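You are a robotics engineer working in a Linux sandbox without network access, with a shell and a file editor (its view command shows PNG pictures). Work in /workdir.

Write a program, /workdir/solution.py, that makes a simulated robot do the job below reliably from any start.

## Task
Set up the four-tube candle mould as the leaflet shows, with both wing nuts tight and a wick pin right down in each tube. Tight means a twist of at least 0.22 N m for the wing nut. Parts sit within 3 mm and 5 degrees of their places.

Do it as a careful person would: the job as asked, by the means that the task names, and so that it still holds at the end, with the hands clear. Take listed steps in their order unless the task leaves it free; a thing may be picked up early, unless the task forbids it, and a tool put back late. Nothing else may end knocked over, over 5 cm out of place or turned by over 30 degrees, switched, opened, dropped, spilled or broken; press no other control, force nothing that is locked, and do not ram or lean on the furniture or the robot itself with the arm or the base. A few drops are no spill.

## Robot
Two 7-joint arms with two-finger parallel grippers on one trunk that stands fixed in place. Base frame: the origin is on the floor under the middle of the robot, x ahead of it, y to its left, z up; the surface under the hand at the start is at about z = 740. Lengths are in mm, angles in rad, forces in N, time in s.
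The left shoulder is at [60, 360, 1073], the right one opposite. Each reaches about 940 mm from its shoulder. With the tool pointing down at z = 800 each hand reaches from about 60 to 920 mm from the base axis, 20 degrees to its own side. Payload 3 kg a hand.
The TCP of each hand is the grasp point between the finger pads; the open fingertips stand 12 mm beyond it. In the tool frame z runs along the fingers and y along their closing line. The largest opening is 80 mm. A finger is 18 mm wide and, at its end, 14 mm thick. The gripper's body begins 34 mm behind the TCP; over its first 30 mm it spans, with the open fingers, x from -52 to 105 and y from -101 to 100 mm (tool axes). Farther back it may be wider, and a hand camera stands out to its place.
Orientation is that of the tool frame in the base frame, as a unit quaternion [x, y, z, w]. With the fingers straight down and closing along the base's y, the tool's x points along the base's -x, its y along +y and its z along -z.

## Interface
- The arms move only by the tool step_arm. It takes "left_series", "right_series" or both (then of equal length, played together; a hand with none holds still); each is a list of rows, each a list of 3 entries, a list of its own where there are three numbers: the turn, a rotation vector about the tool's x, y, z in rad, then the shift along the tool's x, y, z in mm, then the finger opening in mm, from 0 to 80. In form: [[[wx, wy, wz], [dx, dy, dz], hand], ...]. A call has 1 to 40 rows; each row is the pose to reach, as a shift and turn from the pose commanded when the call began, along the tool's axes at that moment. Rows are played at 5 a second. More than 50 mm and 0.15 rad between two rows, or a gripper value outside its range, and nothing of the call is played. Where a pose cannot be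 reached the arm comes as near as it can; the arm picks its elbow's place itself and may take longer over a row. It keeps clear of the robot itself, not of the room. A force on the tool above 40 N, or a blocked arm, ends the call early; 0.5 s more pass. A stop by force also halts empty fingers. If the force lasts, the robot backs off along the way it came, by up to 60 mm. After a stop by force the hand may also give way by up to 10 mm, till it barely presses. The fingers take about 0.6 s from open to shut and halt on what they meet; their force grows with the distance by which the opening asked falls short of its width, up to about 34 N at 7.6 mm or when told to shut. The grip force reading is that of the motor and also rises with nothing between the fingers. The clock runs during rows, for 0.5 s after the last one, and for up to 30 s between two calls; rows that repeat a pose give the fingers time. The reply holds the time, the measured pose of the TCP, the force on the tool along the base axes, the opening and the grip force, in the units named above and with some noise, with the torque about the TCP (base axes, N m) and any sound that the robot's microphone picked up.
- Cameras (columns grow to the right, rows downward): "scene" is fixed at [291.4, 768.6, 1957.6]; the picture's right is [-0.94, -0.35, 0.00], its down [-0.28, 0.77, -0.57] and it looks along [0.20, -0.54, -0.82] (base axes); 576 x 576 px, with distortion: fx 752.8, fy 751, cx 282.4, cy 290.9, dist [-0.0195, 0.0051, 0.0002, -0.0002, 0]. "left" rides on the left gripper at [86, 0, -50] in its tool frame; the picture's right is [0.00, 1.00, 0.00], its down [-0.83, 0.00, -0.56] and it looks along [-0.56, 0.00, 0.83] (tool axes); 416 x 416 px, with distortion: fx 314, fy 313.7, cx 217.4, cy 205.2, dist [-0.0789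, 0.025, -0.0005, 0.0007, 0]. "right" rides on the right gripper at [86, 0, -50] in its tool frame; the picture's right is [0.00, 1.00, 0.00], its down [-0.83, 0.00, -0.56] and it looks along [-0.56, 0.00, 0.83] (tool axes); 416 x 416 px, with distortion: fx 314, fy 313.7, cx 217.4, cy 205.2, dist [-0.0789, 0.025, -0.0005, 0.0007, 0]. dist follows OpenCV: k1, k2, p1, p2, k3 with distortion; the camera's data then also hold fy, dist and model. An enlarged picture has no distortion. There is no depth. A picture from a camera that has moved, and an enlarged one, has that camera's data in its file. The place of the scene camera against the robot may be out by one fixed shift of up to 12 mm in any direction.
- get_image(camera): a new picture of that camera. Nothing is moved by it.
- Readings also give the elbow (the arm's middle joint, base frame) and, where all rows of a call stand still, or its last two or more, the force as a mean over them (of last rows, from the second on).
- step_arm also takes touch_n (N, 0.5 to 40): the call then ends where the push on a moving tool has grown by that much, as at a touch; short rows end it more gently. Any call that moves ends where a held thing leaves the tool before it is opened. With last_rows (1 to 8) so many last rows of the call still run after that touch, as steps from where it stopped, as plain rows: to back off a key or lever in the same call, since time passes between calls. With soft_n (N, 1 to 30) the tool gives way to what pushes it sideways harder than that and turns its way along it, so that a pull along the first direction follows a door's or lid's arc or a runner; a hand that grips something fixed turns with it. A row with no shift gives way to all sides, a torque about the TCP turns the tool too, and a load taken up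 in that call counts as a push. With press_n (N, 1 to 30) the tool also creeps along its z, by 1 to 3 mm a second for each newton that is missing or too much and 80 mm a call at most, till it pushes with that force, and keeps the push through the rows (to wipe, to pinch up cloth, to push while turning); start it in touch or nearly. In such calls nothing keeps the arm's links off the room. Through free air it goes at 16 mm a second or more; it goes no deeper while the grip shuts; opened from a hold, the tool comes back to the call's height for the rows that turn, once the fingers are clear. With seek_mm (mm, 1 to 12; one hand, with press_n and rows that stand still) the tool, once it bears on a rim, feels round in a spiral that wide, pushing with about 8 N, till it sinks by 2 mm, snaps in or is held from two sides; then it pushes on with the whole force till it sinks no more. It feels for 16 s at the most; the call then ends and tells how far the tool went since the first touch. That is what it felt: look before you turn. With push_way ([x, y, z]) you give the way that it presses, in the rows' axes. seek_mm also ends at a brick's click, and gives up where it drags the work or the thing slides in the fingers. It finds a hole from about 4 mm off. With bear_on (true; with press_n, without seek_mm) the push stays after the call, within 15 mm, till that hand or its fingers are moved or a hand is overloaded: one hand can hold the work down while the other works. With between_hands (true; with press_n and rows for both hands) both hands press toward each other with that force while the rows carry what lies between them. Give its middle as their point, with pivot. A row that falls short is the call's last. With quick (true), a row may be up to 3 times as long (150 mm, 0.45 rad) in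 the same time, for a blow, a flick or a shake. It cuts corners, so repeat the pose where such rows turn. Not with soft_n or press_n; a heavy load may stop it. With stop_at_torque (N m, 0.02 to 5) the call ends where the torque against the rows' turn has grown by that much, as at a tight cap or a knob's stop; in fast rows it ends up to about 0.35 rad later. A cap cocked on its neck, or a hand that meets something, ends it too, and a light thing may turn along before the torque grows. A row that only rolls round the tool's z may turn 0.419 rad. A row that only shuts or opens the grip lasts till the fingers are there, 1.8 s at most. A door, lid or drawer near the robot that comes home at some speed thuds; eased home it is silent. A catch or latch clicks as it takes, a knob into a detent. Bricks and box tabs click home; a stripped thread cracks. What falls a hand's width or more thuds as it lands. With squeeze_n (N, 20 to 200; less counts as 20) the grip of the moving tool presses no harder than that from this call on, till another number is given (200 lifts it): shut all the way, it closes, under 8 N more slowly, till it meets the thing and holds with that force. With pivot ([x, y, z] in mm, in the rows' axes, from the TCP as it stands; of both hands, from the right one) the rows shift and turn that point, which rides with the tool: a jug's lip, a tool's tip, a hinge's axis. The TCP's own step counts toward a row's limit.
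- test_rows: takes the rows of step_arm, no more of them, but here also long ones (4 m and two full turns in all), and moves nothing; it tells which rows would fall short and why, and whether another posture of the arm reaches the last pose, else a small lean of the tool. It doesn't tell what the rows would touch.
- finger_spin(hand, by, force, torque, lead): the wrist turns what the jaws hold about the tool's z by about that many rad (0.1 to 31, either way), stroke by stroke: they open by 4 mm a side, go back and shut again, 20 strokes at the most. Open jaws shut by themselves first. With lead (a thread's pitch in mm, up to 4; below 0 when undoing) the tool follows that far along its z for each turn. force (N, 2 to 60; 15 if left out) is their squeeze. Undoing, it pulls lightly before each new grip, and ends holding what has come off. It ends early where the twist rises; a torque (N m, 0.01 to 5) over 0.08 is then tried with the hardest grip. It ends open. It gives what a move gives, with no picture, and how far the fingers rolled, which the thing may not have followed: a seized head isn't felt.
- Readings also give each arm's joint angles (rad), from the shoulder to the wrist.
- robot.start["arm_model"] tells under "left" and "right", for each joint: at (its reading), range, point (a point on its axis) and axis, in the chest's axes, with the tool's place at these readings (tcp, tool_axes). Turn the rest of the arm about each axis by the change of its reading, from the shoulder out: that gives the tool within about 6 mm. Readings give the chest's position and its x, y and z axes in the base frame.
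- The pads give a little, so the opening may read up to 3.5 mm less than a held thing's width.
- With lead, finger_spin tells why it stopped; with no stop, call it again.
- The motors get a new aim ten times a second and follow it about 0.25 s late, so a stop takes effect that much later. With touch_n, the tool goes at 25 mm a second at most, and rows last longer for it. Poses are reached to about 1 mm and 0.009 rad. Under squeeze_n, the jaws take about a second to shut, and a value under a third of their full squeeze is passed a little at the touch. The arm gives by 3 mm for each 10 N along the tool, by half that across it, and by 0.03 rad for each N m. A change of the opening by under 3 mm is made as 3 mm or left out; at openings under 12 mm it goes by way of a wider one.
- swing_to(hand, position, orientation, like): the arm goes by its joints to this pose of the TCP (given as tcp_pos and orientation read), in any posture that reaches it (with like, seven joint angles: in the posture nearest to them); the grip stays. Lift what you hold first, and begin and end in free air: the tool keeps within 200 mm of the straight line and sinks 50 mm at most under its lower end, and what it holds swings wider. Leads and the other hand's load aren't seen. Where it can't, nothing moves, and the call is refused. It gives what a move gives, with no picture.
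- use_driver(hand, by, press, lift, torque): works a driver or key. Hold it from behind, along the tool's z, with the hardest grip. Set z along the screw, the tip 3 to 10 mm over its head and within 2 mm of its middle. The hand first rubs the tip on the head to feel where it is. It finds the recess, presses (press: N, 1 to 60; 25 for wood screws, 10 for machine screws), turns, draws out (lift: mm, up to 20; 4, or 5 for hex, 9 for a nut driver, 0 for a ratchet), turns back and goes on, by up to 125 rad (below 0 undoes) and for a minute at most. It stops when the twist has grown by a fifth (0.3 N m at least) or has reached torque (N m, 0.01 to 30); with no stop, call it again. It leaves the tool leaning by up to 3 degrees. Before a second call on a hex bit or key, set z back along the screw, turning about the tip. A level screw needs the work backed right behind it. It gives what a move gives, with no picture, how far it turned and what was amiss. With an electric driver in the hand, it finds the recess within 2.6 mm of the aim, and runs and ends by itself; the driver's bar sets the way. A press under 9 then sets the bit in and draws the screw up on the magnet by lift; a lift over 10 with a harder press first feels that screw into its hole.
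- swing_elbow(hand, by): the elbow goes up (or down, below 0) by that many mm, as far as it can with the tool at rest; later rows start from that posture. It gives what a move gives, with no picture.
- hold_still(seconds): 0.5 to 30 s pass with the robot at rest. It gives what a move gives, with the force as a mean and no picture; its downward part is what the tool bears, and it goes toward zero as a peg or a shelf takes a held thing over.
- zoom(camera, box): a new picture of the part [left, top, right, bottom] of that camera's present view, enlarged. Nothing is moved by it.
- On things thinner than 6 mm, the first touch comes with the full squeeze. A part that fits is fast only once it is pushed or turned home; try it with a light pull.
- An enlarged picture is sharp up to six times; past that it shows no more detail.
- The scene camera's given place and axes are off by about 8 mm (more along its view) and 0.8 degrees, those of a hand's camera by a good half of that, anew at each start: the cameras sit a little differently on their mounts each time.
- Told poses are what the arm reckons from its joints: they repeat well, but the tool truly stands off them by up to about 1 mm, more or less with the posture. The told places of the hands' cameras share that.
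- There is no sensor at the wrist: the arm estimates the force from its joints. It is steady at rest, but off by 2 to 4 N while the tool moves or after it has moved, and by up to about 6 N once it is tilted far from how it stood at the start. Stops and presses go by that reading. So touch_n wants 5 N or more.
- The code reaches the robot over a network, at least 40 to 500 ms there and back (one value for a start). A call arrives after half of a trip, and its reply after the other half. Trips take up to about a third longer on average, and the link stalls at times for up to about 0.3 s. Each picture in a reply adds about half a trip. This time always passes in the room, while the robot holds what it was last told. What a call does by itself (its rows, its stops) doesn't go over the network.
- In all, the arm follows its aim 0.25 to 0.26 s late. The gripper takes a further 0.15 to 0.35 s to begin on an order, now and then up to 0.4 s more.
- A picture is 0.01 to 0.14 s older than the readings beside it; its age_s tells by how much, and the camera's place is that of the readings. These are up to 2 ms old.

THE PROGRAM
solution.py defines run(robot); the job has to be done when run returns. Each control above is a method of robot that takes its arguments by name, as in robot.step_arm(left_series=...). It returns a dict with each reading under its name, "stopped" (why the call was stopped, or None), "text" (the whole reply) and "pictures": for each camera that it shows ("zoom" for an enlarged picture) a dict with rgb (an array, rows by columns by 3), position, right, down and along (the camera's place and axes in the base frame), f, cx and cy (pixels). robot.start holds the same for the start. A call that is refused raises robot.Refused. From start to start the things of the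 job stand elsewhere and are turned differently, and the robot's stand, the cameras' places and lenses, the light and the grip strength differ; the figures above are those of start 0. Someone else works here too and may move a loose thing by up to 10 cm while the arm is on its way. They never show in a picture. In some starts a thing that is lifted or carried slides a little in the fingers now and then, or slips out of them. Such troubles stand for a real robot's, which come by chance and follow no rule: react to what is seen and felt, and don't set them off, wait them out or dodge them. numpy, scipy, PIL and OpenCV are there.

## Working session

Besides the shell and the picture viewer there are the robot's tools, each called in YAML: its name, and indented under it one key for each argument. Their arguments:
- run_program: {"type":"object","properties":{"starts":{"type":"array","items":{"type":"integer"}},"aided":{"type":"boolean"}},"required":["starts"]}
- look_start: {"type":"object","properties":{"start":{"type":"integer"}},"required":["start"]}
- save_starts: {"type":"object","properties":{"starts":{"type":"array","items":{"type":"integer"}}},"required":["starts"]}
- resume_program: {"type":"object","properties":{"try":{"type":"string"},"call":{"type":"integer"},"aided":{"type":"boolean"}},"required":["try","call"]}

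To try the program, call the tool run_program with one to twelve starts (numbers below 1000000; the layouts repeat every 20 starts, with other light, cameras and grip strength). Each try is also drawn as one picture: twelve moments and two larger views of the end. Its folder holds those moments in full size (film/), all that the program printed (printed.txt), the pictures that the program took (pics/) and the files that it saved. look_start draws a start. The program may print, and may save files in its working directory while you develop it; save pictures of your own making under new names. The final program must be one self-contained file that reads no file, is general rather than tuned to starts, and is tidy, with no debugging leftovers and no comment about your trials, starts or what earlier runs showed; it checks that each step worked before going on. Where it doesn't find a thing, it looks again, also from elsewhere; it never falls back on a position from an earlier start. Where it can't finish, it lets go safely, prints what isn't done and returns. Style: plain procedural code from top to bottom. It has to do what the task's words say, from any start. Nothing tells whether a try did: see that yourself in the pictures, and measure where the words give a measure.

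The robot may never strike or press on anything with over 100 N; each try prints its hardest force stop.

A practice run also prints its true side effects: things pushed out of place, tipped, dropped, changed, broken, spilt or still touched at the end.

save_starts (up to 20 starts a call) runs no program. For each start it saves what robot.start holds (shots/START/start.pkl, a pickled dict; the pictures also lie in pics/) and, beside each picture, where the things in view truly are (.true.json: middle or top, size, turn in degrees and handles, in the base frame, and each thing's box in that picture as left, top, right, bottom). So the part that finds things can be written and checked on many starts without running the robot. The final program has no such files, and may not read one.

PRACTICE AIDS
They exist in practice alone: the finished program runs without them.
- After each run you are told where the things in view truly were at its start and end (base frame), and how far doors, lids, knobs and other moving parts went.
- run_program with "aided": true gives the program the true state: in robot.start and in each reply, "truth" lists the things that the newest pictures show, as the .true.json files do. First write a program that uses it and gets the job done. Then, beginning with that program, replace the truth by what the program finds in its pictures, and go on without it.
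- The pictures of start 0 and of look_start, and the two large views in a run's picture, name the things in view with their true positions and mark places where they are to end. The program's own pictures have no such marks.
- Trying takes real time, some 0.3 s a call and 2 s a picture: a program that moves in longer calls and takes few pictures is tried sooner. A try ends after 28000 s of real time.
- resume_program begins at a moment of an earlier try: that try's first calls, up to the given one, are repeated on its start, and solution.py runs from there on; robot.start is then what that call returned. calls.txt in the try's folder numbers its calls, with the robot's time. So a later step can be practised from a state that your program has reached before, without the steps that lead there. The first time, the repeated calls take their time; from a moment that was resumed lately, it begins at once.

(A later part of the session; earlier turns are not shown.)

run_program:
  starts: [10,11,12,13,14,15,16,17,18,19]
  aided: true

```text
start 10: the program ran to its end; ended at 81 s after 54 calls; force stops 0; side effects: none; picture: runs/007_start10/film.png
truly, at the start (base frame, mm): mould frame middle [499.0, -13.0, 821.0], turned 28.0 degrees; tip former middle [343.0, 325.0, 759.0], turned -90.0 degrees; mould tube middle [483.0, 325.0, 799.0], turned -90.0 degrees; wick pin middle [389.0, -390.0, 826.0], turned -97.0 degrees; tip former middle [343.0, 240.0, 759.0], turned -90.0 degrees; mould tube middle [511.0, 257.0, 799.0], turned -95.0 degrees; wick pin middle [440.0, -397.0, 826.0], turned -97.0 degrees; tip former middle [405.0, 367.0, 759.0], turned -168.0 degrees; mould tube middle [556.0, 344.0, 799.0], turned 33.0 degrees; wick pin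 middle [490.0, -401.0, 826.0], turned -97.0 degrees; tip former middle [411.0, 240.0, 759.0], turned -90.0 degrees; mould tube middle [627.0, 246.0, 795.0], turned -33.0 degrees; wick pin middle [612.0, -378.0, 756.0], turned -163.0 degrees; pouring trough middle [464.0, -252.0, 756.0], turned -7.0 degrees; spacer middle [500.0, -307.0, 752.0], turned 89.0 degrees; spacer middle [558.0, -341.0, 752.0], turned -97.0 degrees
truly, at the end (base frame, mm): mould frame middle [499.0, -13.0, 821.0], turned 28.0 degrees; tip former middle [343.0, 325.0, 759.0], turned -90.0 degrees; mould tube middle [483.0, 325.0, 799.0], turned -90.0 degrees; wick pin middle [389.0, -390.0, 826.0], turned -97.0 degrees; tip former middle [343.0, 240.0, 759.0], turned -90.0 degrees; mould tube middle [511.0, 257.0, 799.0], turned -95.0 degrees; wick pin middle [440.0, -397.0, 826.0], turned -97.0 degrees; tip former middle [405.0, 367.0, 759.0], turned -168.0 degrees; mould tube middle [556.0, 344.0, 799.0], turned 33.0 degrees; wick pin middle [490.0, -401.0, 826.0], turned -97.0 degrees; tip former middle [411.0, 240.0, 759.0], turned -90.0 degrees; mould tube middle [627.0, 246.0, 795.0], turned -33.0 degrees; wick pin middle [612.0, -378.0, 756.0], turned -163.0 degrees; pouring trough middle [464.0, -252.0, 756.0], turned -7.0 degrees; spacer middle [500.0, -307.0, 752.0], turned 89.0 degrees; spacer middle [558.0, -341.0, 752.0], turned -97.0 degrees
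start [ 0.8  0.3 -0.5] [0. 4. 4.]
zero [ 0.8  0.3 -0.6] [0. 4. 4.]
zero [ 0.8  0.3 -0.6] [0. 4. 4.]
zero [ 0.8  0.2 -0.6] [0. 4. 4.]
hold [ 0.8  0.2 -0.6] [0. 4. 4.]
z.2 [ 0.8  0.3 -0.6] [0. 4. 4.]
z.2 [ 0.8  0.2 -0.6] [0. 4. 4.]
z.2 [ 0.8  0.2 -0.6] [0. 4. 4.]
z.2 [ 0.8  0.3 -1.3] [0. 4. 4.]
y.5 [ 0.7  0.2 -1.2] [0. 4. 4.]
y.5 [ 0.8  0.3 -1.2] [0. 4. 4.]
y.5 [ 0.4  1.5 -1.3] [0. 4. 4.]
y.5 [ 0.4  1.5 -1.4] [0. 4. 4.]
z2 [ 0.8  2.2 -2.8] [0. 4. 4.]
z2 [ 0.7  2.  -4.9] [0. 4. 4.]
z2 [ 0.6  1.7 -6.9] [0. 4. 4.]
z2 [ 0.4  1.9 -9. ] [0. 4. 4.]
z2 [  0.7   2.  -11.1] [0. 4. 4.]
z10 [  1.    1.9 -20.6] [0. 4. 4.]
z10 [  0.    2.1 -31.3] [0. 4. 4.]
z10 [  0.2   1.9 -40.9] [0. 4. 4.]
z10 [  0.4   1.8 -51.1] [0. 4. 4.]
z5touch [  0.3   2.1 -55.7] [0. 4. 4.]
z5touch [  0.5   2.  -60.7] [0. 4. 4.]
z5touch [  0.4   1.9 -66.2] [0. 4. 4.]
z5touch [  0.4   1.9 -71.3] [0. 4. 4.]
real 108.88836312294006

start 11: the program ran to its end; ended at 44 s after 29 calls; force stops 0; side effects: none; picture: runs/007_start11/film.png
truly, at the start (base frame, mm): mould frame middle [574.0, 76.0, 821.0], turned 54.0 degrees; tip former middle [380.0, 415.0, 759.0], turned -90.0 degrees; mould tube middle [520.0, 415.0, 799.0], turned -90.0 degrees; wick pin middle [446.0, -303.0, 826.0], turned -90.0 degrees; tip former middle [366.0, 278.0, 759.0], turned -170.0 degrees; mould tube middle [574.0, 323.0, 799.0], turned -134.0 degrees; wick pin middle [498.0, -304.0, 826.0], turned -90.0 degrees; tip former middle [464.0, 416.0, 759.0], turned -3.0 degrees; mould tube middle [675.0, 398.0, 795.0], turned 140.0 degrees; wick pin middle [550.0, -303.0, 826.0], turned -90.0 degrees; tip former middle [449.0, 330.0, 759.0], turned -90.0 degrees; mould tube middle [675.0, 319.0, 795.0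], turned -150.0 degrees; wick pin middle [691.0, -278.0, 751.0], turned 28.0 degrees; pouring trough middle [503.0, -157.0, 756.0], turned 0.0 degrees; spacer middle [560.0, -247.0, 752.0], turned 104.0 degrees; spacer middle [630.0, -251.0, 752.0], turned 74.0 degrees
truly, at the end (base frame, mm): mould frame middle [574.0, 76.0, 821.0], turned 54.0 degrees; tip former middle [380.0, 415.0, 759.0], turned -90.0 degrees; mould tube middle [520.0, 415.0, 799.0], turned -90.0 degrees; tip former middle [366.0, 278.0, 759.0], turned -170.0 degrees; mould tube middle [574.0, 323.0, 799.0], turned -134.0 degrees; tip former middle [464.0, 416.0, 759.0], turned -3.0 degrees; mould tube middle [675.0, 398.0, 795.0], turned 140.0 degrees; wick pin middle [550.0, -303.0, 826.0], turned -90.0 degrees; tip former middle [449.0, 330.0, 759.0], turned -90.0 degrees; mould tube middle [675.0, 319.0, 795.0], turned -150.0 degrees; wick pin middle [691.0, -278.0, 751.0], turned 28.0 degrees; pouring trough middle [503.0, -157.0, 756.0], turned 0.0 degrees; spacer middle [560.0, -247.0, 752.0], turned 104.0 degrees; spacer middle [630.0, -251.0, 752.0], turned 74.0 degrees; wing nut middle [374.0, -251.0, 752.0], turned -114.0 degrees; wing nut middle [478.0, -233.0, 755.0], turned 0.0 degrees
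real 63.12928557395935

start 12: the program ran to its end; ended at 45 s after 29 calls; force stops 0; side effects: none; picture: runs/007_start12/film.png
truly, at the start (base frame, mm): mould frame middle [642.0, 168.0, 821.0], turned 7.0 degrees; tip former middle [483.0, 426.0, 759.0], turned -87.0 degrees; mould tube middle [668.0, 436.0, 799.0], turned 97.0 degrees; wick pin middle [546.0, -303.0, 826.0], turned -90.0 degrees; tip former middle [488.0, 341.0, 759.0], turned -87.0 degrees; mould tube middle [627.0, 349.0, 799.0], turned -87.0 degrees; wick pin middle [598.0, -304.0, 826.0], turned -90.0 degrees; tip former middle [580.0, 484.0, 759.0], turned 104.0 degrees; mould tube middle [773.0, 417.0, 795.0], turned 155.0 degrees; wick pin middle [648.0, -302.0, 826.0], turned -90.0 degrees; tip former middle [573.0, 352.0, 759.0], turned -90.0 degrees; mould tube middle [694.0, 365.0, 799.0], turned -88.0 degrees; wick pin middle [842.0, -258.0, 744.0], turned 32.0 degrees; pouring trough middle [603.0, -157.0, 756.0], turned 0.0 degrees; spacer middle [664.0, -240.0, 752.0], turned 39.0 degrees; spacer middle [708.0, -233.0, 752.0], turned -90.0 degrees
truly, at the end (base frame, mm): mould frame middle [642.0, 168.0, 821.0], turned 7.0 degrees; mould tube middle [668.0, 436.0, 799.0], turned 97.0 degrees; wick pin middle [546.0, -303.0, 826.0], turned -90.0 degrees; tip former middle [488.0, 341.0, 759.0], turned -87.0 degrees; mould tube middle [627.0, 349.0, 799.0], turned -87.0 degrees; wick pin middle [598.0, -304.0, 826.0], turned -90.0 degrees; mould tube middle [773.0, 417.0, 795.0], turned 155.0 degrees; tip former middle [573.0, 352.0, 759.0], turned -90.0 degrees; mould tube middle [694.0, 365.0, 799.0], turned -88.0 degrees; wick pin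 middle [842.0, -258.0, 744.0], turned 32.0 degrees; pouring trough middle [603.0, -157.0, 756.0], turned 0.0 degrees; spacer middle [664.0, -240.0, 752.0], turned 39.0 degrees; spacer middle [708.0, -233.0, 752.0], turned -90.0 degrees; wing nut middle [503.0, -233.0, 755.0], turned 0.0 degrees; wing nut middle [568.0, -219.0, 752.0], turned -146.0 degrees; tube tray middle [590.0, 392.0, 746.0], turned -87.0 degrees
real 67.25992178916931

start 13: the program ran to its end; ended at 46 s after 29 calls; force stops 0; side effects: none; picture: runs/007_start13/film.png
truly, at the start (base frame, mm): mould frame middle [579.0, 151.0, 821.0], turned -21.0 degrees; tip former middle [424.0, 444.0, 759.0], turned -88.0 degrees; mould tube middle [563.0, 449.0, 799.0], turned -88.0 degrees; wick pin middle [491.0, -299.0, 826.0], turned -90.0 degrees; tip former middle [427.0, 359.0, 759.0], turned -88.0 degrees; mould tube middle [567.0, 364.0, 799.0], turned -88.0 degrees; wick pin middle [542.0, -300.0, 826.0], turned -90.0 degrees; tip former middle [495.0, 461.0, 759.0], turned -8.0 degrees; mould tube middle [656.0, 466.0, 799.0], turned -31.0 degrees; wick pin middle [595.0, -300.0, 826.0], turned -90.0 degrees; tip former middle [499.0, 390.0, 759.0], turned -16.0 degrees; mould tube middle [724.0, 375.0, 795.0], turned 99.0 degrees; wick pin middle [834.0, -235.0, 744.0], turned -167.0 degrees; pouring trough middle [548.0, -153.0, 756.0], turned 0.0 degrees; spacer middle [578.0, -237.0, 752.0], turned -7.0 degrees; spacer middle [682.0, -242.0, 752.0], turned -110.0 degrees
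truly, at the end (base frame, mm): mould frame middle [579.0, 151.0, 821.0], turned -21.0 degrees; tip former middle [424.0, 444.0, 759.0], turned -88.0 degrees; mould tube middle [563.0, 449.0, 799.0], turned -88.0 degrees; wick pin middle [491.0, -299.0, 826.0], turned -90.0 degrees; tip former middle [427.0, 359.0, 759.0], turned -88.0 degrees; mould tube middle [567.0, 364.0, 799.0], turned -88.0 degrees; wick pin middle [542.0, -300.0, 826.0], turned -90.0 degrees; tip former middle [495.0, 461.0, 759.0], turned -8.0 degrees; mould tube middle [656.0, 466.0, 799.0], turned -31.0 degrees; wick pin middle [595.0, -300.0, 826.0], turned -90.0 degrees; tip former middle [499.0, 390.0, 759.0], turned -16.0 degrees; mould tube middle [724.0, 375.0, 795.0], turned 99.0 degrees; wick pin middle [834.0, -235.0, 744.0], turned -167.0 degrees; pouring trough middle [548.0, -153.0, 756.0], turned 0.0 degrees; spacer middle [578.0, -237.0, 752.0], turned -7.0 degrees; spacer middle [682.0, -242.0, 752.0], turned -110.0 degrees
real 70.218998670578

start 14: the program ran to its end; ended at 52 s after 29 calls; force stops 0; side effects: none; picture: runs/007_start14/film.png
truly, at the start (base frame, mm): mould frame middle [483.0, 98.0, 821.0], turned -81.0 degrees; tip former middle [343.0, 425.0, 759.0], turned -90.0 degrees; mould tube middle [506.0, 457.0, 799.0], turned -60.0 degrees; wick pin middle [396.0, -303.0, 826.0], turned -90.0 degrees; tip former middle [322.0, 293.0, 759.0], turned 155.0 degrees; mould tube middle [535.0, 316.0, 799.0], turned 75.0 degrees; wick pin middle [448.0, -304.0, 826.0], turned -90.0 degrees; tip former middle [413.0, 480.0, 759.0], turned -121.0 degrees; mould tube middle [575.0, 480.0, 799.0], turned -119.0 degrees; wick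 pin middle [498.0, -302.0, 826.0], turned -90.0 degrees; tip former middle [411.0, 340.0, 759.0], turned -90.0 degrees; mould tube middle [624.0, 369.0, 795.0], turned -68.0 degrees; wick pin middle [653.0, -303.0, 744.0], turned 10.0 degrees; pouring trough middle [453.0, -157.0, 756.0], turned 0.0 degrees; spacer middle [483.0, -249.0, 752.0], turned 67.0 degrees; spacer middle [558.0, -233.0, 752.0], turned -90.0 degrees
truly, at the end (base frame, mm): mould frame middle [483.0, 98.0, 821.0], turned -81.0 degrees; tip former middle [343.0, 425.0, 759.0], turned -90.0 degrees; mould tube middle [506.0, 457.0, 799.0], turned -60.0 degrees; wick pin middle [396.0, -303.0, 826.0], turned -90.0 degrees; tip former middle [322.0, 293.0, 759.0], turned 155.0 degrees; mould tube middle [535.0, 316.0, 799.0], turned 75.0 degrees; wick pin middle [448.0, -304.0, 826.0], turned -90.0 degrees; tip former middle [413.0, 480.0, 759.0], turned -121.0 degrees; mould tube middle [575.0, 480.0, 799.0], turned -119.0 degrees; wick pin middle [498.0, -302.0, 826.0], turned -90.0 degrees; tip former middle [411.0, 340.0, 759.0], turned -90.0 degrees; mould tube middle [624.0, 369.0, 795.0], turned -68.0 degrees; wick pin middle [653.0, -303.0, 744.0], turned 10.0 degrees; pouring trough middle [453.0, -157.0, 756.0], turned 0.0 degrees; spacer middle [483.0, -249.0, 752.0], turned 67.0 degrees; spacer middle [558.0, -233.0, 752.0], turned -90.0 degrees
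real 69.68854546546936

start 15: the program ran to its end; ended at 44 s after 29 calls; force stops 0; side effects: none; picture: runs/007_start15/film.png
truly, at the start (base frame, mm): mould frame middle [489.0, -17.0, 821.0], turned 132.0 degrees; tip former middle [325.0, 320.0, 759.0], turned -82.0 degrees; mould tube middle [476.0, 348.0, 799.0], turned -114.0 degrees; wick pin middle [402.0, -404.0, 826.0], turned -88.0 degrees; tip former middle [337.0, 236.0, 759.0], turned -82.0 degrees; mould tube middle [476.0, 255.0, 799.0], turned -82.0 degrees; wick pin middle [454.0, -402.0, 826.0], turned -88.0 degrees; tip former middle [392.0, 375.0, 759.0], turned -119.0 degrees; mould tube middle [544.0, 381.0, 799.0], turned 123.0 degrees; wick pin middle [504.0, -399.0, 826.0], turned -88.0 degrees; tip former middle [404.0, 245.0, 759.0], turned -82.0 degrees; mould tube middle [548.0, 280.0, 799.0], turned 14.0 degrees; wick pin middle [599.0, -381.0, 753.0], turned -171.0 degrees; pouring trough middle [454.0, -255.0, 756.0], turned 2.0 degrees; spacer middle [484.0, -323.0, 752.0], turned 119.0 degrees; spacer middle [561.0, -341.0, 752.0], turned -5.0 degrees
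truly, at the end (base frame, mm): mould frame middle [489.0, -17.0, 821.0], turned 132.0 degrees; tip former middle [325.0, 320.0, 759.0], turned -82.0 degrees; mould tube middle [476.0, 348.0, 799.0], turned -114.0 degrees; tip former middle [337.0, 236.0, 759.0], turned -82.0 degrees; mould tube middle [476.0, 255.0, 799.0], turned -82.0 degrees; tip former middle [392.0, 375.0, 759.0], turned -119.0 degrees; mould tube middle [544.0, 381.0, 799.0], turned 123.0 degrees; tip former middle [404.0, 245.0, 759.0], turned -82.0 degrees; mould tube middle [548.0, 280.0, 799.0], turned 14.0 degrees; wick pin middle [599.0, -381.0, 753.0], turned -171.0 degrees; pouring trough middle [454.0, -255.0, 756.0], turned 2.0 degrees; spacer middle [561.0, -341.0, 752.0], turned -5.0 degrees; wing nut middle [403.0, -318.0, 752.0], turned -158.0 degrees; tube tray middle [435.0, 295.0, 746.0], turned -82.0 degrees; tube mould leaflet middle [791.0, -22.0, 873.0], turned -93.0 degrees
real 67.77447295188904

start 16: the program ran to its end; ended at 45 s after 29 calls; force stops 0; side effects: none; picture: runs/007_start16/film.png
truly, at the start (base frame, mm): mould frame middle [480.0, -83.0, 821.0], turned -2.0 degrees; tip former middle [393.0, 375.0, 759.0], turned -90.0 degrees; mould tube middle [524.0, 348.0, 799.0], turned 75.0 degrees; wick pin middle [446.0, -353.0, 826.0], turned -90.0 degrees; tip former middle [467.0, 243.0, 759.0], turned 30.0 degrees; mould tube middle [533.0, 290.0, 799.0], turned -90.0 degrees; wick pin middle [498.0, -354.0, 826.0], turned -90.0 degrees; tip former middle [672.0, 377.0, 755.0], turned -89.0 degrees; mould tube middle [626.0, 435.0, 799.0], turned 145.0 degrees; wick pin middle [550.0, -353.0, 826.0], turned -90.0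 degrees; tip former middle [465.0, 317.0, 759.0], turned 22.0 degrees; mould tube middle [678.0, 298.0, 795.0], turned 56.0 degrees; wick pin middle [602.0, -354.0, 826.0], turned -90.0 degrees; pouring trough middle [503.0, -207.0, 756.0], turned 0.0 degrees; spacer middle [553.0, -283.0, 752.0], turned -90.0 degrees; spacer middle [608.0, -283.0, 752.0], turned -90.0 degrees
truly, at the end (base frame, mm): mould frame middle [480.0, -83.0, 821.0], turned -2.0 degrees; tip former middle [393.0, 375.0, 759.0], turned -90.0 degrees; mould tube middle [524.0, 348.0, 799.0], turned 75.0 degrees; wick pin middle [446.0, -353.0, 826.0], turned -90.0 degrees; tip former middle [467.0, 243.0, 759.0], turned 30.0 degrees; mould tube middle [533.0, 290.0, 799.0], turned -90.0 degrees; wick pin middle [498.0, -354.0, 826.0], turned -90.0 degrees; tip former middle [672.0, 377.0, 755.0], turned -89.0 degrees; mould tube middle [626.0, 435.0, 799.0], turned 145.0 degrees; wick pin middle [550.0, -353.0, 826.0], turned -90.0 degrees; tip former middle [465.0, 317.0, 759.0], turned 22.0 degrees; mould tube middle [678.0, 298.0, 795.0], turned 56.0 degrees; wick pin middle [602.0, -354.0, 826.0], turned -90.0 degrees; pouring trough middle [503.0, -207.0, 756.0], turned 0.0 degrees; spacer middle [553.0, -283.0, 752.0], turned -90.0 degrees; spacer middle [608.0, -283.0, 752.0], turned -90.0 degrees
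real 65.29250907897949

start 17: the program ran to its end; ended at 49 s after 29 calls; force stops 0; side effects: none; picture: runs/007_start17/film.png
truly, at the start (base frame, mm): mould frame middle [529.0, -27.0, 821.0], turned 68.0 degrees; tip former middle [393.0, 325.0, 759.0], turned -90.0 degrees; mould tube middle [533.0, 325.0, 799.0], turned -90.0 degrees; wick pin middle [446.0, -403.0, 826.0], turned -90.0 degrees; tip former middle [380.0, 186.0, 759.0], turned 175.0 degrees; mould tube middle [533.0, 240.0, 799.0], turned -90.0 degrees; wick pin middle [498.0, -404.0, 826.0], turned -90.0 degrees; tip former middle [584.0, 385.0, 759.0], turned 144.0 degrees; mould tube middle [603.0, 325.0, 799.0], turned -90.0 degrees; wick pin middle [548.0, -402.0, 826.0], turned -90.0 degrees; tip former middle [470.0, 368.0, 759.0], turned 135.0 degrees; mould tube middle [677.0, 222.0, 795.0], turned -3.0 degrees; wick pin middle [717.0, -379.0, 744.0], turned -157.0 degrees; pouring trough middle [503.0, -257.0, 756.0], turned 0.0 degrees; spacer middle [537.0, -335.0, 752.0], turned -109.0 degrees; spacer middle [626.0, -352.0, 752.0], turned -53.0 degrees
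truly, at the end (base frame, mm): mould frame middle [529.0, -27.0, 821.0], turned 68.0 degrees; tip former middle [393.0, 325.0, 759.0], turned -90.0 degrees; mould tube middle [533.0, 325.0, 799.0], turned -90.0 degrees; wick pin middle [446.0, -403.0, 826.0], turned -90.0 degrees; tip former middle [380.0, 186.0, 759.0], turned 175.0 degrees; mould tube middle [533.0, 240.0, 799.0], turned -90.0 degrees; wick pin middle [498.0, -404.0, 826.0], turned -90.0 degrees; tip former middle [584.0, 385.0, 759.0], turned 144.0 degrees; mould tube middle [603.0, 325.0, 799.0], turned -90.0 degrees; wick pin middle [548.0, -402.0, 826.0], turned -90.0 degrees; tip former middle [470.0, 368.0, 759.0], turned 135.0 degrees; mould tube middle [677.0, 222.0, 795.0], turned -3.0 degrees; wick pin middle [717.0, -379.0, 744.0], turned -157.0 degrees; pouring trough middle [503.0, -257.0, 756.0], turned 0.0 degrees; spacer middle [537.0, -335.0, 752.0], turned -109.0 degrees; spacer middle [626.0, -352.0, 752.0], turned -53.0 degrees
real 67.40281367301941

start 18: the program ran to its end; ended at 48 s after 29 calls; force stops 0; side effects: none; picture: runs/007_start18/film.png
truly, at the start (base frame, mm): mould frame middle [535.0, 25.0, 821.0], turned 164.0 degrees; tip former middle [376.0, 418.0, 759.0], turned -86.0 degrees; mould tube middle [516.0, 427.0, 799.0], turned -86.0 degrees; wick pin middle [446.0, -303.0, 826.0], turned -90.0 degrees; tip former middle [537.0, 288.0, 759.0], turned -153.0 degrees; mould tube middle [521.0, 343.0, 799.0], turned -86.0 degrees; wick pin middle [498.0, -304.0, 826.0], turned -90.0 degrees; tip former middle [444.0, 423.0, 759.0], turned -86.0 degrees; mould tube middle [674.0, 466.0, 795.0], turned 24.0 degrees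; wick pin middle [550.0, -304.0, 826.0], turned -90.0 degrees; tip former middle [612.0, 332.0, 759.0], turned -157.0 degrees; mould tube middle [594.0, 389.0, 799.0], turned 9.0 degrees; wick pin middle [602.0, -304.0, 826.0], turned -90.0 degrees; pouring trough middle [503.0, -157.0, 756.0], turned 0.0 degrees; spacer middle [553.0, -233.0, 752.0], turned -90.0 degrees; spacer middle [625.0, -236.0, 752.0], turned -49.0 degrees
truly, at the end (base frame, mm): mould frame middle [535.0, 25.0, 821.0], turned 164.0 degrees; tip former middle [376.0, 418.0, 759.0], turned -86.0 degrees; mould tube middle [516.0, 427.0, 799.0], turned -86.0 degrees; wick pin middle [446.0, -303.0, 826.0], turned -90.0 degrees; tip former middle [537.0, 288.0, 759.0], turned -153.0 degrees; mould tube middle [521.0, 343.0, 799.0], turned -86.0 degrees; wick pin middle [498.0, -304.0, 826.0], turned -90.0 degrees; tip former middle [444.0, 423.0, 759.0], turned -86.0 degrees; mould tube middle [674.0, 466.0, 795.0], turned 24.0 degrees; wick pin middle [550.0, -304.0, 826.0], turned -90.0 degrees; tip former middle [612.0, 332.0, 759.0], turned -157.0 degrees; mould tube middle [594.0, 389.0, 799.0], turned 9.0 degrees; wick pin middle [602.0, -304.0, 826.0], turned -90.0 degrees; pouring trough middle [503.0, -157.0, 756.0], turned 0.0 degrees; spacer middle [553.0, -233.0, 752.0], turned -90.0 degrees; spacer middle [625.0, -236.0, 752.0], turned -49.0 degrees
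real 66.12472581863403

start 19: the program ran to its end; ended at 45 s after 29 calls; force stops 0; side effects: none; picture: runs/007_start19/film.png
truly, at the start (base frame, mm): mould frame middle [574.0, 10.0, 821.0], turned 152.0 degrees; tip former middle [454.0, 404.0, 759.0], turned -95.0 degrees; mould tube middle [580.0, 382.0, 799.0], turned -115.0 degrees; tip former middle [446.0, 283.0, 759.0], turned -93.0 degrees; mould tube middle [570.0, 297.0, 799.0], turned 141.0 degrees; wick pin middle [546.0, -352.0, 826.0], turned -90.0 degrees; tip former middle [516.0, 425.0, 759.0], turned -65.0 degrees; mould tube middle [689.0, 444.0, 799.0], turned -76.0 degrees; wick pin middle [599.0, -352.0, 826.0], turned -90.0 degrees; tip former middle [501.0, 292.0, 759.0], turned 175.0 degrees; mould tube middle [657.0, 303.0, 799.0], turned -95.0 degrees; wick pin middle [691.0, -306.0, 752.0], turned 176.0 degrees; pouring trough middle [553.0, -207.0, 756.0], turned 0.0 degrees; spacer middle [575.0, -297.0, 752.0], turned -121.0 degrees; spacer middle [658.0, -283.0, 752.0], turned -90.0 degrees; wing nut middle [528.0, -283.0, 755.0], turned 0.0 degrees
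truly, at the end (base frame, mm): mould frame middle [574.0, 10.0, 821.0], turned 152.0 degrees; tip former middle [454.0, 404.0, 759.0], turned -95.0 degrees; mould tube middle [580.0, 382.0, 799.0], turned -115.0 degrees; wick pin middle [495.0, -352.0, 826.0], turned -90.0 degrees; tip former middle [446.0, 283.0, 759.0], turned -93.0 degrees; mould tube middle [570.0, 297.0, 799.0], turned 141.0 degrees; wick pin middle [546.0, -352.0, 826.0], turned -90.0 degrees; tip former middle [516.0, 425.0, 759.0], turned -65.0 degrees; mould tube middle [689.0, 444.0, 799.0], turned -76.0 degrees; wick pin middle [599.0, -352.0, 826.0], turned -90.0 degrees; tip former middle [501.0, 292.0, 759.0], turned 175.0 degrees; mould tube middle [657.0, 303.0, 799.0], turned -95.0 degrees; wick pin middle [691.0, -306.0, 752.0], turned 176.0 degrees; pouring trough middle [553.0, -207.0, 756.0], turned 0.0 degrees; spacer middle [575.0, -297.0, 752.0], turned -121.0 degrees; spacer middle [658.0, -283.0, 752.0], turned -90.0 degrees
real 65.43982982635498
```

```bash
cd /workdir && ls -la . src dev runs | head -100 && cat src/10_core.py
```

```text
.:
total 76
drwxr-xr-x  9 agent agent  4096 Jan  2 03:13 .
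drwxr-xr-x 22 root  root   4096 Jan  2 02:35 ..
drwxr-xr-x  2 agent agent  4096 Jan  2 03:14 dev
-rw-r--r--  1 agent agent 28523 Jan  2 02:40 layouts.txt
drwxr-xr-x  2 agent agent  4096 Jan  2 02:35 pics
drwxr-xr-x 26 agent agent  4096 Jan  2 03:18 runs
drwxr-xr-x 22 agent agent  4096 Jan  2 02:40 shots
-rw-r--r--  1 agent agent 11986 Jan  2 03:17 solution.py
drwxr-xr-x  2 agent agent  4096 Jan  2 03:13 src
drwxr-xr-x  3 agent agent  4096 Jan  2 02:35 start0
drwxr-xr-x  2 agent agent  4096 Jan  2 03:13 tmp

dev:
total 36
drwxr-xr-x 2 agent agent 4096 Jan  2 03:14 .
drwxr-xr-x 9 agent agent 4096 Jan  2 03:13 ..
-rw-r--r-- 1 agent agent  483 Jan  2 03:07 ba0.py
-rw-r--r-- 1 agent agent 4646 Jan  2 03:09 ba1.py
-rw-r--r-- 1 agent agent 2296 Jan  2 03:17 collect.py
-rw-r--r-- 1 agent agent 2928 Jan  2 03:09 meas.py
-rw-r--r-- 1 agent agent  851 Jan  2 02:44 mont.py
-rw-r--r-- 1 agent agent 2884 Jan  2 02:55 xlib.py

runs:
total 104
drwxr-xr-x 26 agent agent 4096 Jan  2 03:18 .
drwxr-xr-x  9 agent agent 4096 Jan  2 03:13 ..
drwxr-xr-x  3 agent agent 4096 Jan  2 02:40 002_start1
drwxr-xr-x  4 agent agent 4096 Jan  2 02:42 003_start10
drwxr-xr-x  4 agent agent 4096 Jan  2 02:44 004_start4
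drwxr-xr-x  4 agent agent 4096 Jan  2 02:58 005_start4
drwxr-xr-x  4 agent agent 4096 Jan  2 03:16 006_start0
drwxr-xr-x  4 agent agent 4096 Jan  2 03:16 006_start1
drwxr-xr-x  4 agent agent 4096 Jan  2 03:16 006_start2
drwxr-xr-x  4 agent agent 4096 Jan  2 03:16 006_start3
drwxr-xr-x  4 agent agent 4096 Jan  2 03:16 006_start4
drwxr-xr-x  4 agent agent 4096 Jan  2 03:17 006_start5
drwxr-xr-x  4 agent agent 4096 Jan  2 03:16 006_start6
drwxr-xr-x  4 agent agent 4096 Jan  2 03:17 006_start7
drwxr-xr-x  4 agent agent 4096 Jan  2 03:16 006_start8
drwxr-xr-x  4 agent agent 4096 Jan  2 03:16 006_start9
drwxr-xr-x  4 agent agent 4096 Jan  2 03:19 007_start10
drwxr-xr-x  4 agent agent 4096 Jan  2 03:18 007_start11
drwxr-xr-x  4 agent agent 4096 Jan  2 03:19 007_start12
drwxr-xr-x  4 agent agent 4096 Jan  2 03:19 007_start13
drwxr-xr-x  4 agent agent 4096 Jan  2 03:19 007_start14
drwxr-xr-x  4 agent agent 4096 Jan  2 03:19 007_start15
drwxr-xr-x  4 agent agent 4096 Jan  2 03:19 007_start16
drwxr-xr-x  4 agent agent 4096 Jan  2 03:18 007_start17
drwxr-xr-x  4 agent agent 4096 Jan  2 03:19 007_start18
drwxr-xr-x  4 agent agent 4096 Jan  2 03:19 007_start19

src:
total 20
drwxr-xr-x 2 agent agent 4096 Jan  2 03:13 .
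drwxr-xr-x 9 agent agent 4096 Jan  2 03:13 ..
-rw-r--r-- 1 agent agent 9690 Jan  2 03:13 10_core.py
import cv2
import numpy as np
from scipy.optimize import least_squares
from scipy.spatial.transform import Rotation

HANDS = ("left", "right")
SIDE = {"left": 1.0, "right": -1.0}
UP = np.array([0.0, 0.0, 1.0])
TABLE = 740.0
TRAY = TABLE + 4.0

ARM = {hand: {"grip": 80.0, "mount": np.zeros(6)} for hand in HANDS}
WORLD = {}


class Trouble(Exception):
    """A step did not work out."""


# ---------------------------------------------------------------- geometry

def turn(axis, degrees):
    return Rotation.from_rotvec(np.radians(degrees) * np.asarray(axis, float)).as_matrix()


def rot_z(degrees):
    return turn(UP, degrees)


def pose(position, rotation=np.eye(3)):
    matrix = np.eye(4)
    matrix[:3, :3], matrix[:3, 3] = rotation, position
    return matrix


def apply(matrix, points):
    return np.asarray(points, float) @ matrix[:3, :3].T + matrix[:3, 3]


def shifted(matrix, offset):
    return pose(matrix[:3, 3] + offset, matrix[:3, :3])


def unit(vectors):
    return vectors / (np.linalg.norm(vectors, axis=-1, keepdims=True) + 1e-12)


def heading(vector):
    return np.degrees(np.arctan2(vector[1], vector[0]))


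def wrap(degrees, period=360.0):
    return (degrees + period / 2) % period - period / 2


def tool_down(yaw, pitch=0.0):
    """Fingers down; a positive pitch lifts the camera and points the fingers to its side."""
    return rot_z(yaw) @ np.diag([-1.0, 1.0, -1.0]) @ turn([0, 1, 0], pitch)


def tool_yaw(hand, matrix):
    """The yaw of a tool pose, counted within the span that the wrist can roll through."""
    middle = heading(matrix[:3, 3] - [60, 360 * SIDE[hand], 0]) - 45 * SIDE[hand]
    return middle + wrap(heading(matrix[:3, 1]) - 90 - middle)


# ---------------------------------------------------------------- arms

def forward(hand, angles):
    """The tool's pose, and each joint's axis and a point on it, at these joint angles."""
    model = WORLD["arm_model"][hand]
    turns = Rotation.from_rotvec(unit(np.array(model["axis"])) * (angles - model["at"])[:, None]).as_matrix()
    chain, axes, points = pose(WORLD["chest"]), [], []
    for axis, point, rotation in zip(model["axis"], model["point"], turns):
        axes.append(chain[:3, :3] @ axis)
        points.append(apply(chain, point))
        chain = chain @ pose(point - rotation @ point, rotation)
    return chain @ pose(model["tcp"], np.array(model["tool_axes"]).T), np.array(axes), np.array(points)


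def posture(hand, target):
    """Elbow-up joint angles for a tool pose, clear of the joint limits; None if there are none."""
    limits = np.array(WORLD["arm_model"][hand]["range"]) + [0.08, -0.08]
    limits[2], limits[3, 0] = (-0.8, 0.8), 0.6
    azimuth = heading(target[:3, 3] - [60, 360 * SIDE[hand], 0])
    roll = SIDE[hand] * (tool_yaw(hand, target) - azimuth)
    angles = np.array([-SIDE[hand] * np.radians(azimuth), 0.3, 0, 2.0, 0, 0.8, np.radians(roll)])
    for _ in range(40):
        tool, axes, points = forward(hand, angles)
        error = np.r_[(target[:3, 3] - tool[:3, 3]) / 300,
                      Rotation.from_matrix(target[:3, :3] @ tool[:3, :3].T).as_rotvec()]
        if np.linalg.norm(error) < 0.003:
            return angles
        jacobian = np.c_[np.cross(axes, tool[:3, 3] - points) / 300, axes].T * [1, 1, 0.4, 1, 1, 1, 1]
        step = jacobian.T @ np.linalg.solve(jacobian @ jacobian.T + 0.003 * np.eye(6), error)
        step *= np.array([1, 1, 0.4, 1, 1, 1, 1]) * min(1.0, 0.5 / np.abs(step).max())
        angles = np.clip(angles + step, limits[:, 0], limits[:, 1])
    return None


def note(reply):
    """Keep the readings of a reply."""
    for hand in HANDS:
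        rotation = Rotation.from_quat(reply[hand + "_orientation"]).as_matrix()
        ARM[hand].update(pose=pose(reply[hand + "_tcp_pos"], rotation),
                         opening=reply[hand + "_opening"],
                         force=np.array(reply[hand + "_wrist_force"]),
                         moment=np.array(reply[hand + "_moment"]),
                         angles=np.array(reply[hand + "_joint angles"]))
    return reply


def path(hand, start, end, stride=35.0, count=None):
    """Tool poses along a straight line, rolling the way round that the wrist allows."""
    yaws = tool_yaw(hand, start), tool_yaw(hand, end)
    first, last = rot_z(-yaws[0]) @ start[:3, :3], rot_z(-yaws[1]) @ end[:3, :3]
    lean = Rotation.from_matrix(last @ first.T).as_rotvec()
    shift = end[:3, 3] - start[:3, 3]
    angle = np.radians(abs(yaws[1] - yaws[0])) + np.linalg.norm(lean)
    count = count or int(np.ceil(max(1e-6, np.linalg.norm(shift) / stride, angle / 0.13)))
    return [pose(start[:3, 3] + share * shift,
                 rot_z(yaws[0] + share * (yaws[1] - yaws[0])) @ Rotation.from_rotvec(share * lean).as_matrix() @ first)
            for share in np.arange(1, count + 1) / count]


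def play(robot, paths, **options):
    """Play a list of tool poses for one hand or both, and return why it stopped, if it did."""
    length = max(len(poses) for poses in paths.values())
    bases = {hand: ARM[hand]["pose"] for hand in paths}
    done = 0
    while done < length:
        series, count = {}, min(40, length - done)
        for hand, poses in paths.items():
            steps = [np.linalg.inv(bases[hand]) @ poses[min(k, len(poses) - 1)] for k in range(done, done + count)]
            turns = [Rotation.from_matrix(step[:3, :3]).as_rotvec() for step in steps]
            series[hand] = [[w.tolist(), step[:3, 3].tolist(), float(ARM[hand]["grip"])] for w, step in zip(turns, steps)]
            count = min([count] + [k + 1 for k, w in enumerate(turns) if np.linalg.norm(w) > 2.9])
        reply = note(robot.step_arm(**{hand + "_series": rows[:count] for hand, rows in series.items()}, **options))
        if reply["stopped"]:
            return reply["stopped"]
        done += count
        bases = {hand: poses[min(done, len(poses)) - 1] for hand, poses in paths.items()}
    return None


def move(robot, hand, *targets, stride=35.0, rest=1, **options):
    """Go through the given tool poses in straight lines."""
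    poses, start = [], ARM[hand]["pose"]
    for target in targets:
        poses += path(hand, start, target, stride)
        start = target
    return play(robot, {hand: poses + poses[-1:] * rest}, **options)


def miss(hand, target):
    """How far the tool is from a pose, in mm and in degrees."""
    step = np.linalg.inv(target) @ ARM[hand]["pose"]
    return np.linalg.norm(step[:3, 3]), np.degrees(Rotation.from_matrix(step[:3, :3]).magnitude())


# ---------------------------------------------------------------- cameras

def view_of(hand, picture):
    """A picture together with the place of its camera, as told."""
    left, _, right = np.linalg.svd(np.array([picture["right"], picture["down"], picture["along"]]).T)
    return {"hand": hand, "rgb": np.asarray(picture["rgb"]), "told": pose(picture["position"], left @ right),
            "focal": np.array([picture["f"], picture.get("fy", picture["f"])]),
            "centre": np.array([picture["cx"], picture["cy"]]) - 0.5,
            "dist": np.array(picture.get("dist", np.zeros(5)), float),
            "tool": ARM[hand]["pose"], "opening": ARM[hand]["opening"]}


def mounted(view, mount):
    """The view with its camera's true place: mount is a shift in mm and a turn in 1/300 rad."""
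    return dict(view, camera=view["told"] @ pose(mount[:3], Rotation.from_rotvec(mount[3:] / 300).as_matrix()))


def project(view, points):
    local = (np.asarray(points, float) - view["camera"][:3, 3]) @ view["camera"][:3, :3]
    depth = np.maximum(local[..., 2], 1e-3)
    x, y = np.clip(local[..., 0] / depth, -1.5, 1.5), np.clip(local[..., 1] / depth, -1.5, 1.5)
    k1, k2, p1, p2, k3 = view["dist"]
    r2 = x * x + y * y
    scale = 1 + r2 * (k1 + r2 * (k2 + r2 * k3))
    bent = np.stack([x * scale + 2 * p1 * x * y + p2 * (r2 + 2 * x * x),
                     y * scale + p1 * (r2 + 2 * y * y) + 2 * p2 * x * y], -1)
    return view["centre"] + view["focal"] * bent


def rays(view, pixels):
    flat = (np.asarray(pixels, float).reshape(-1, 1, 2) - view["centre"]) / view["focal"]
    flat = cv2.undistortPoints(flat, np.eye(3), view["dist"]).reshape(-1, 2)
    return unit(np.c_[flat, np.ones(len(flat))] @ view["camera"][:3, :3].T)


def picture(robot, hand):
    return mounted(view_of(hand, robot.get_image(camera=hand)["pictures"][hand]), ARM[hand]["mount"])


def close_up(robot, hand, points, margin=12.0):
    """An enlarged picture that takes in these points, as far as the camera sees them."""
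    lens = ARM[hand]["lens"]
    now = mounted(dict(lens, told=ARM[hand]["pose"] @ np.linalg.inv(lens["tool"]) @ lens["told"]), ARM[hand]["mount"])
    size = lens["rgb"].shape[0]
    pixels = np.clip(project(now, points).reshape(-1, 2), 0, size)
    half = np.clip(np.ptp(pixels, axis=0).max() / 2 + margin, size / 12, size / 2)
    middle = np.clip((pixels.min(0) + pixels.max(0)) / 2, half, size - half)
    reply = robot.zoom(camera=hand, box=[int(round(v)) for v in np.r_[middle - half, middle + half]])
    return mounted(view_of(hand, reply["pictures"]["zoom"]), ARM[hand]["mount"])


def aim(point, distance, yaw, pitch):
    """The tool pose from which the hand's camera looks at a point."""
    rotation = tool_down(yaw, pitch)
    return pose(np.asarray(point, float) - rotation @ (np.array([86, 0, -50]) + distance * np.array([-0.5625, 0, 0.8268])),
                rotation)


def wake(robot):
    WORLD["arm_model"] = robot.start["arm_model"]
    WORLD["chest"] = np.array(robot.start["chest position"])
    note(robot.start)
    for hand in HANDS:
        ARM[hand]["lens"] = view_of(hand, robot.start["pictures"][hand])
```

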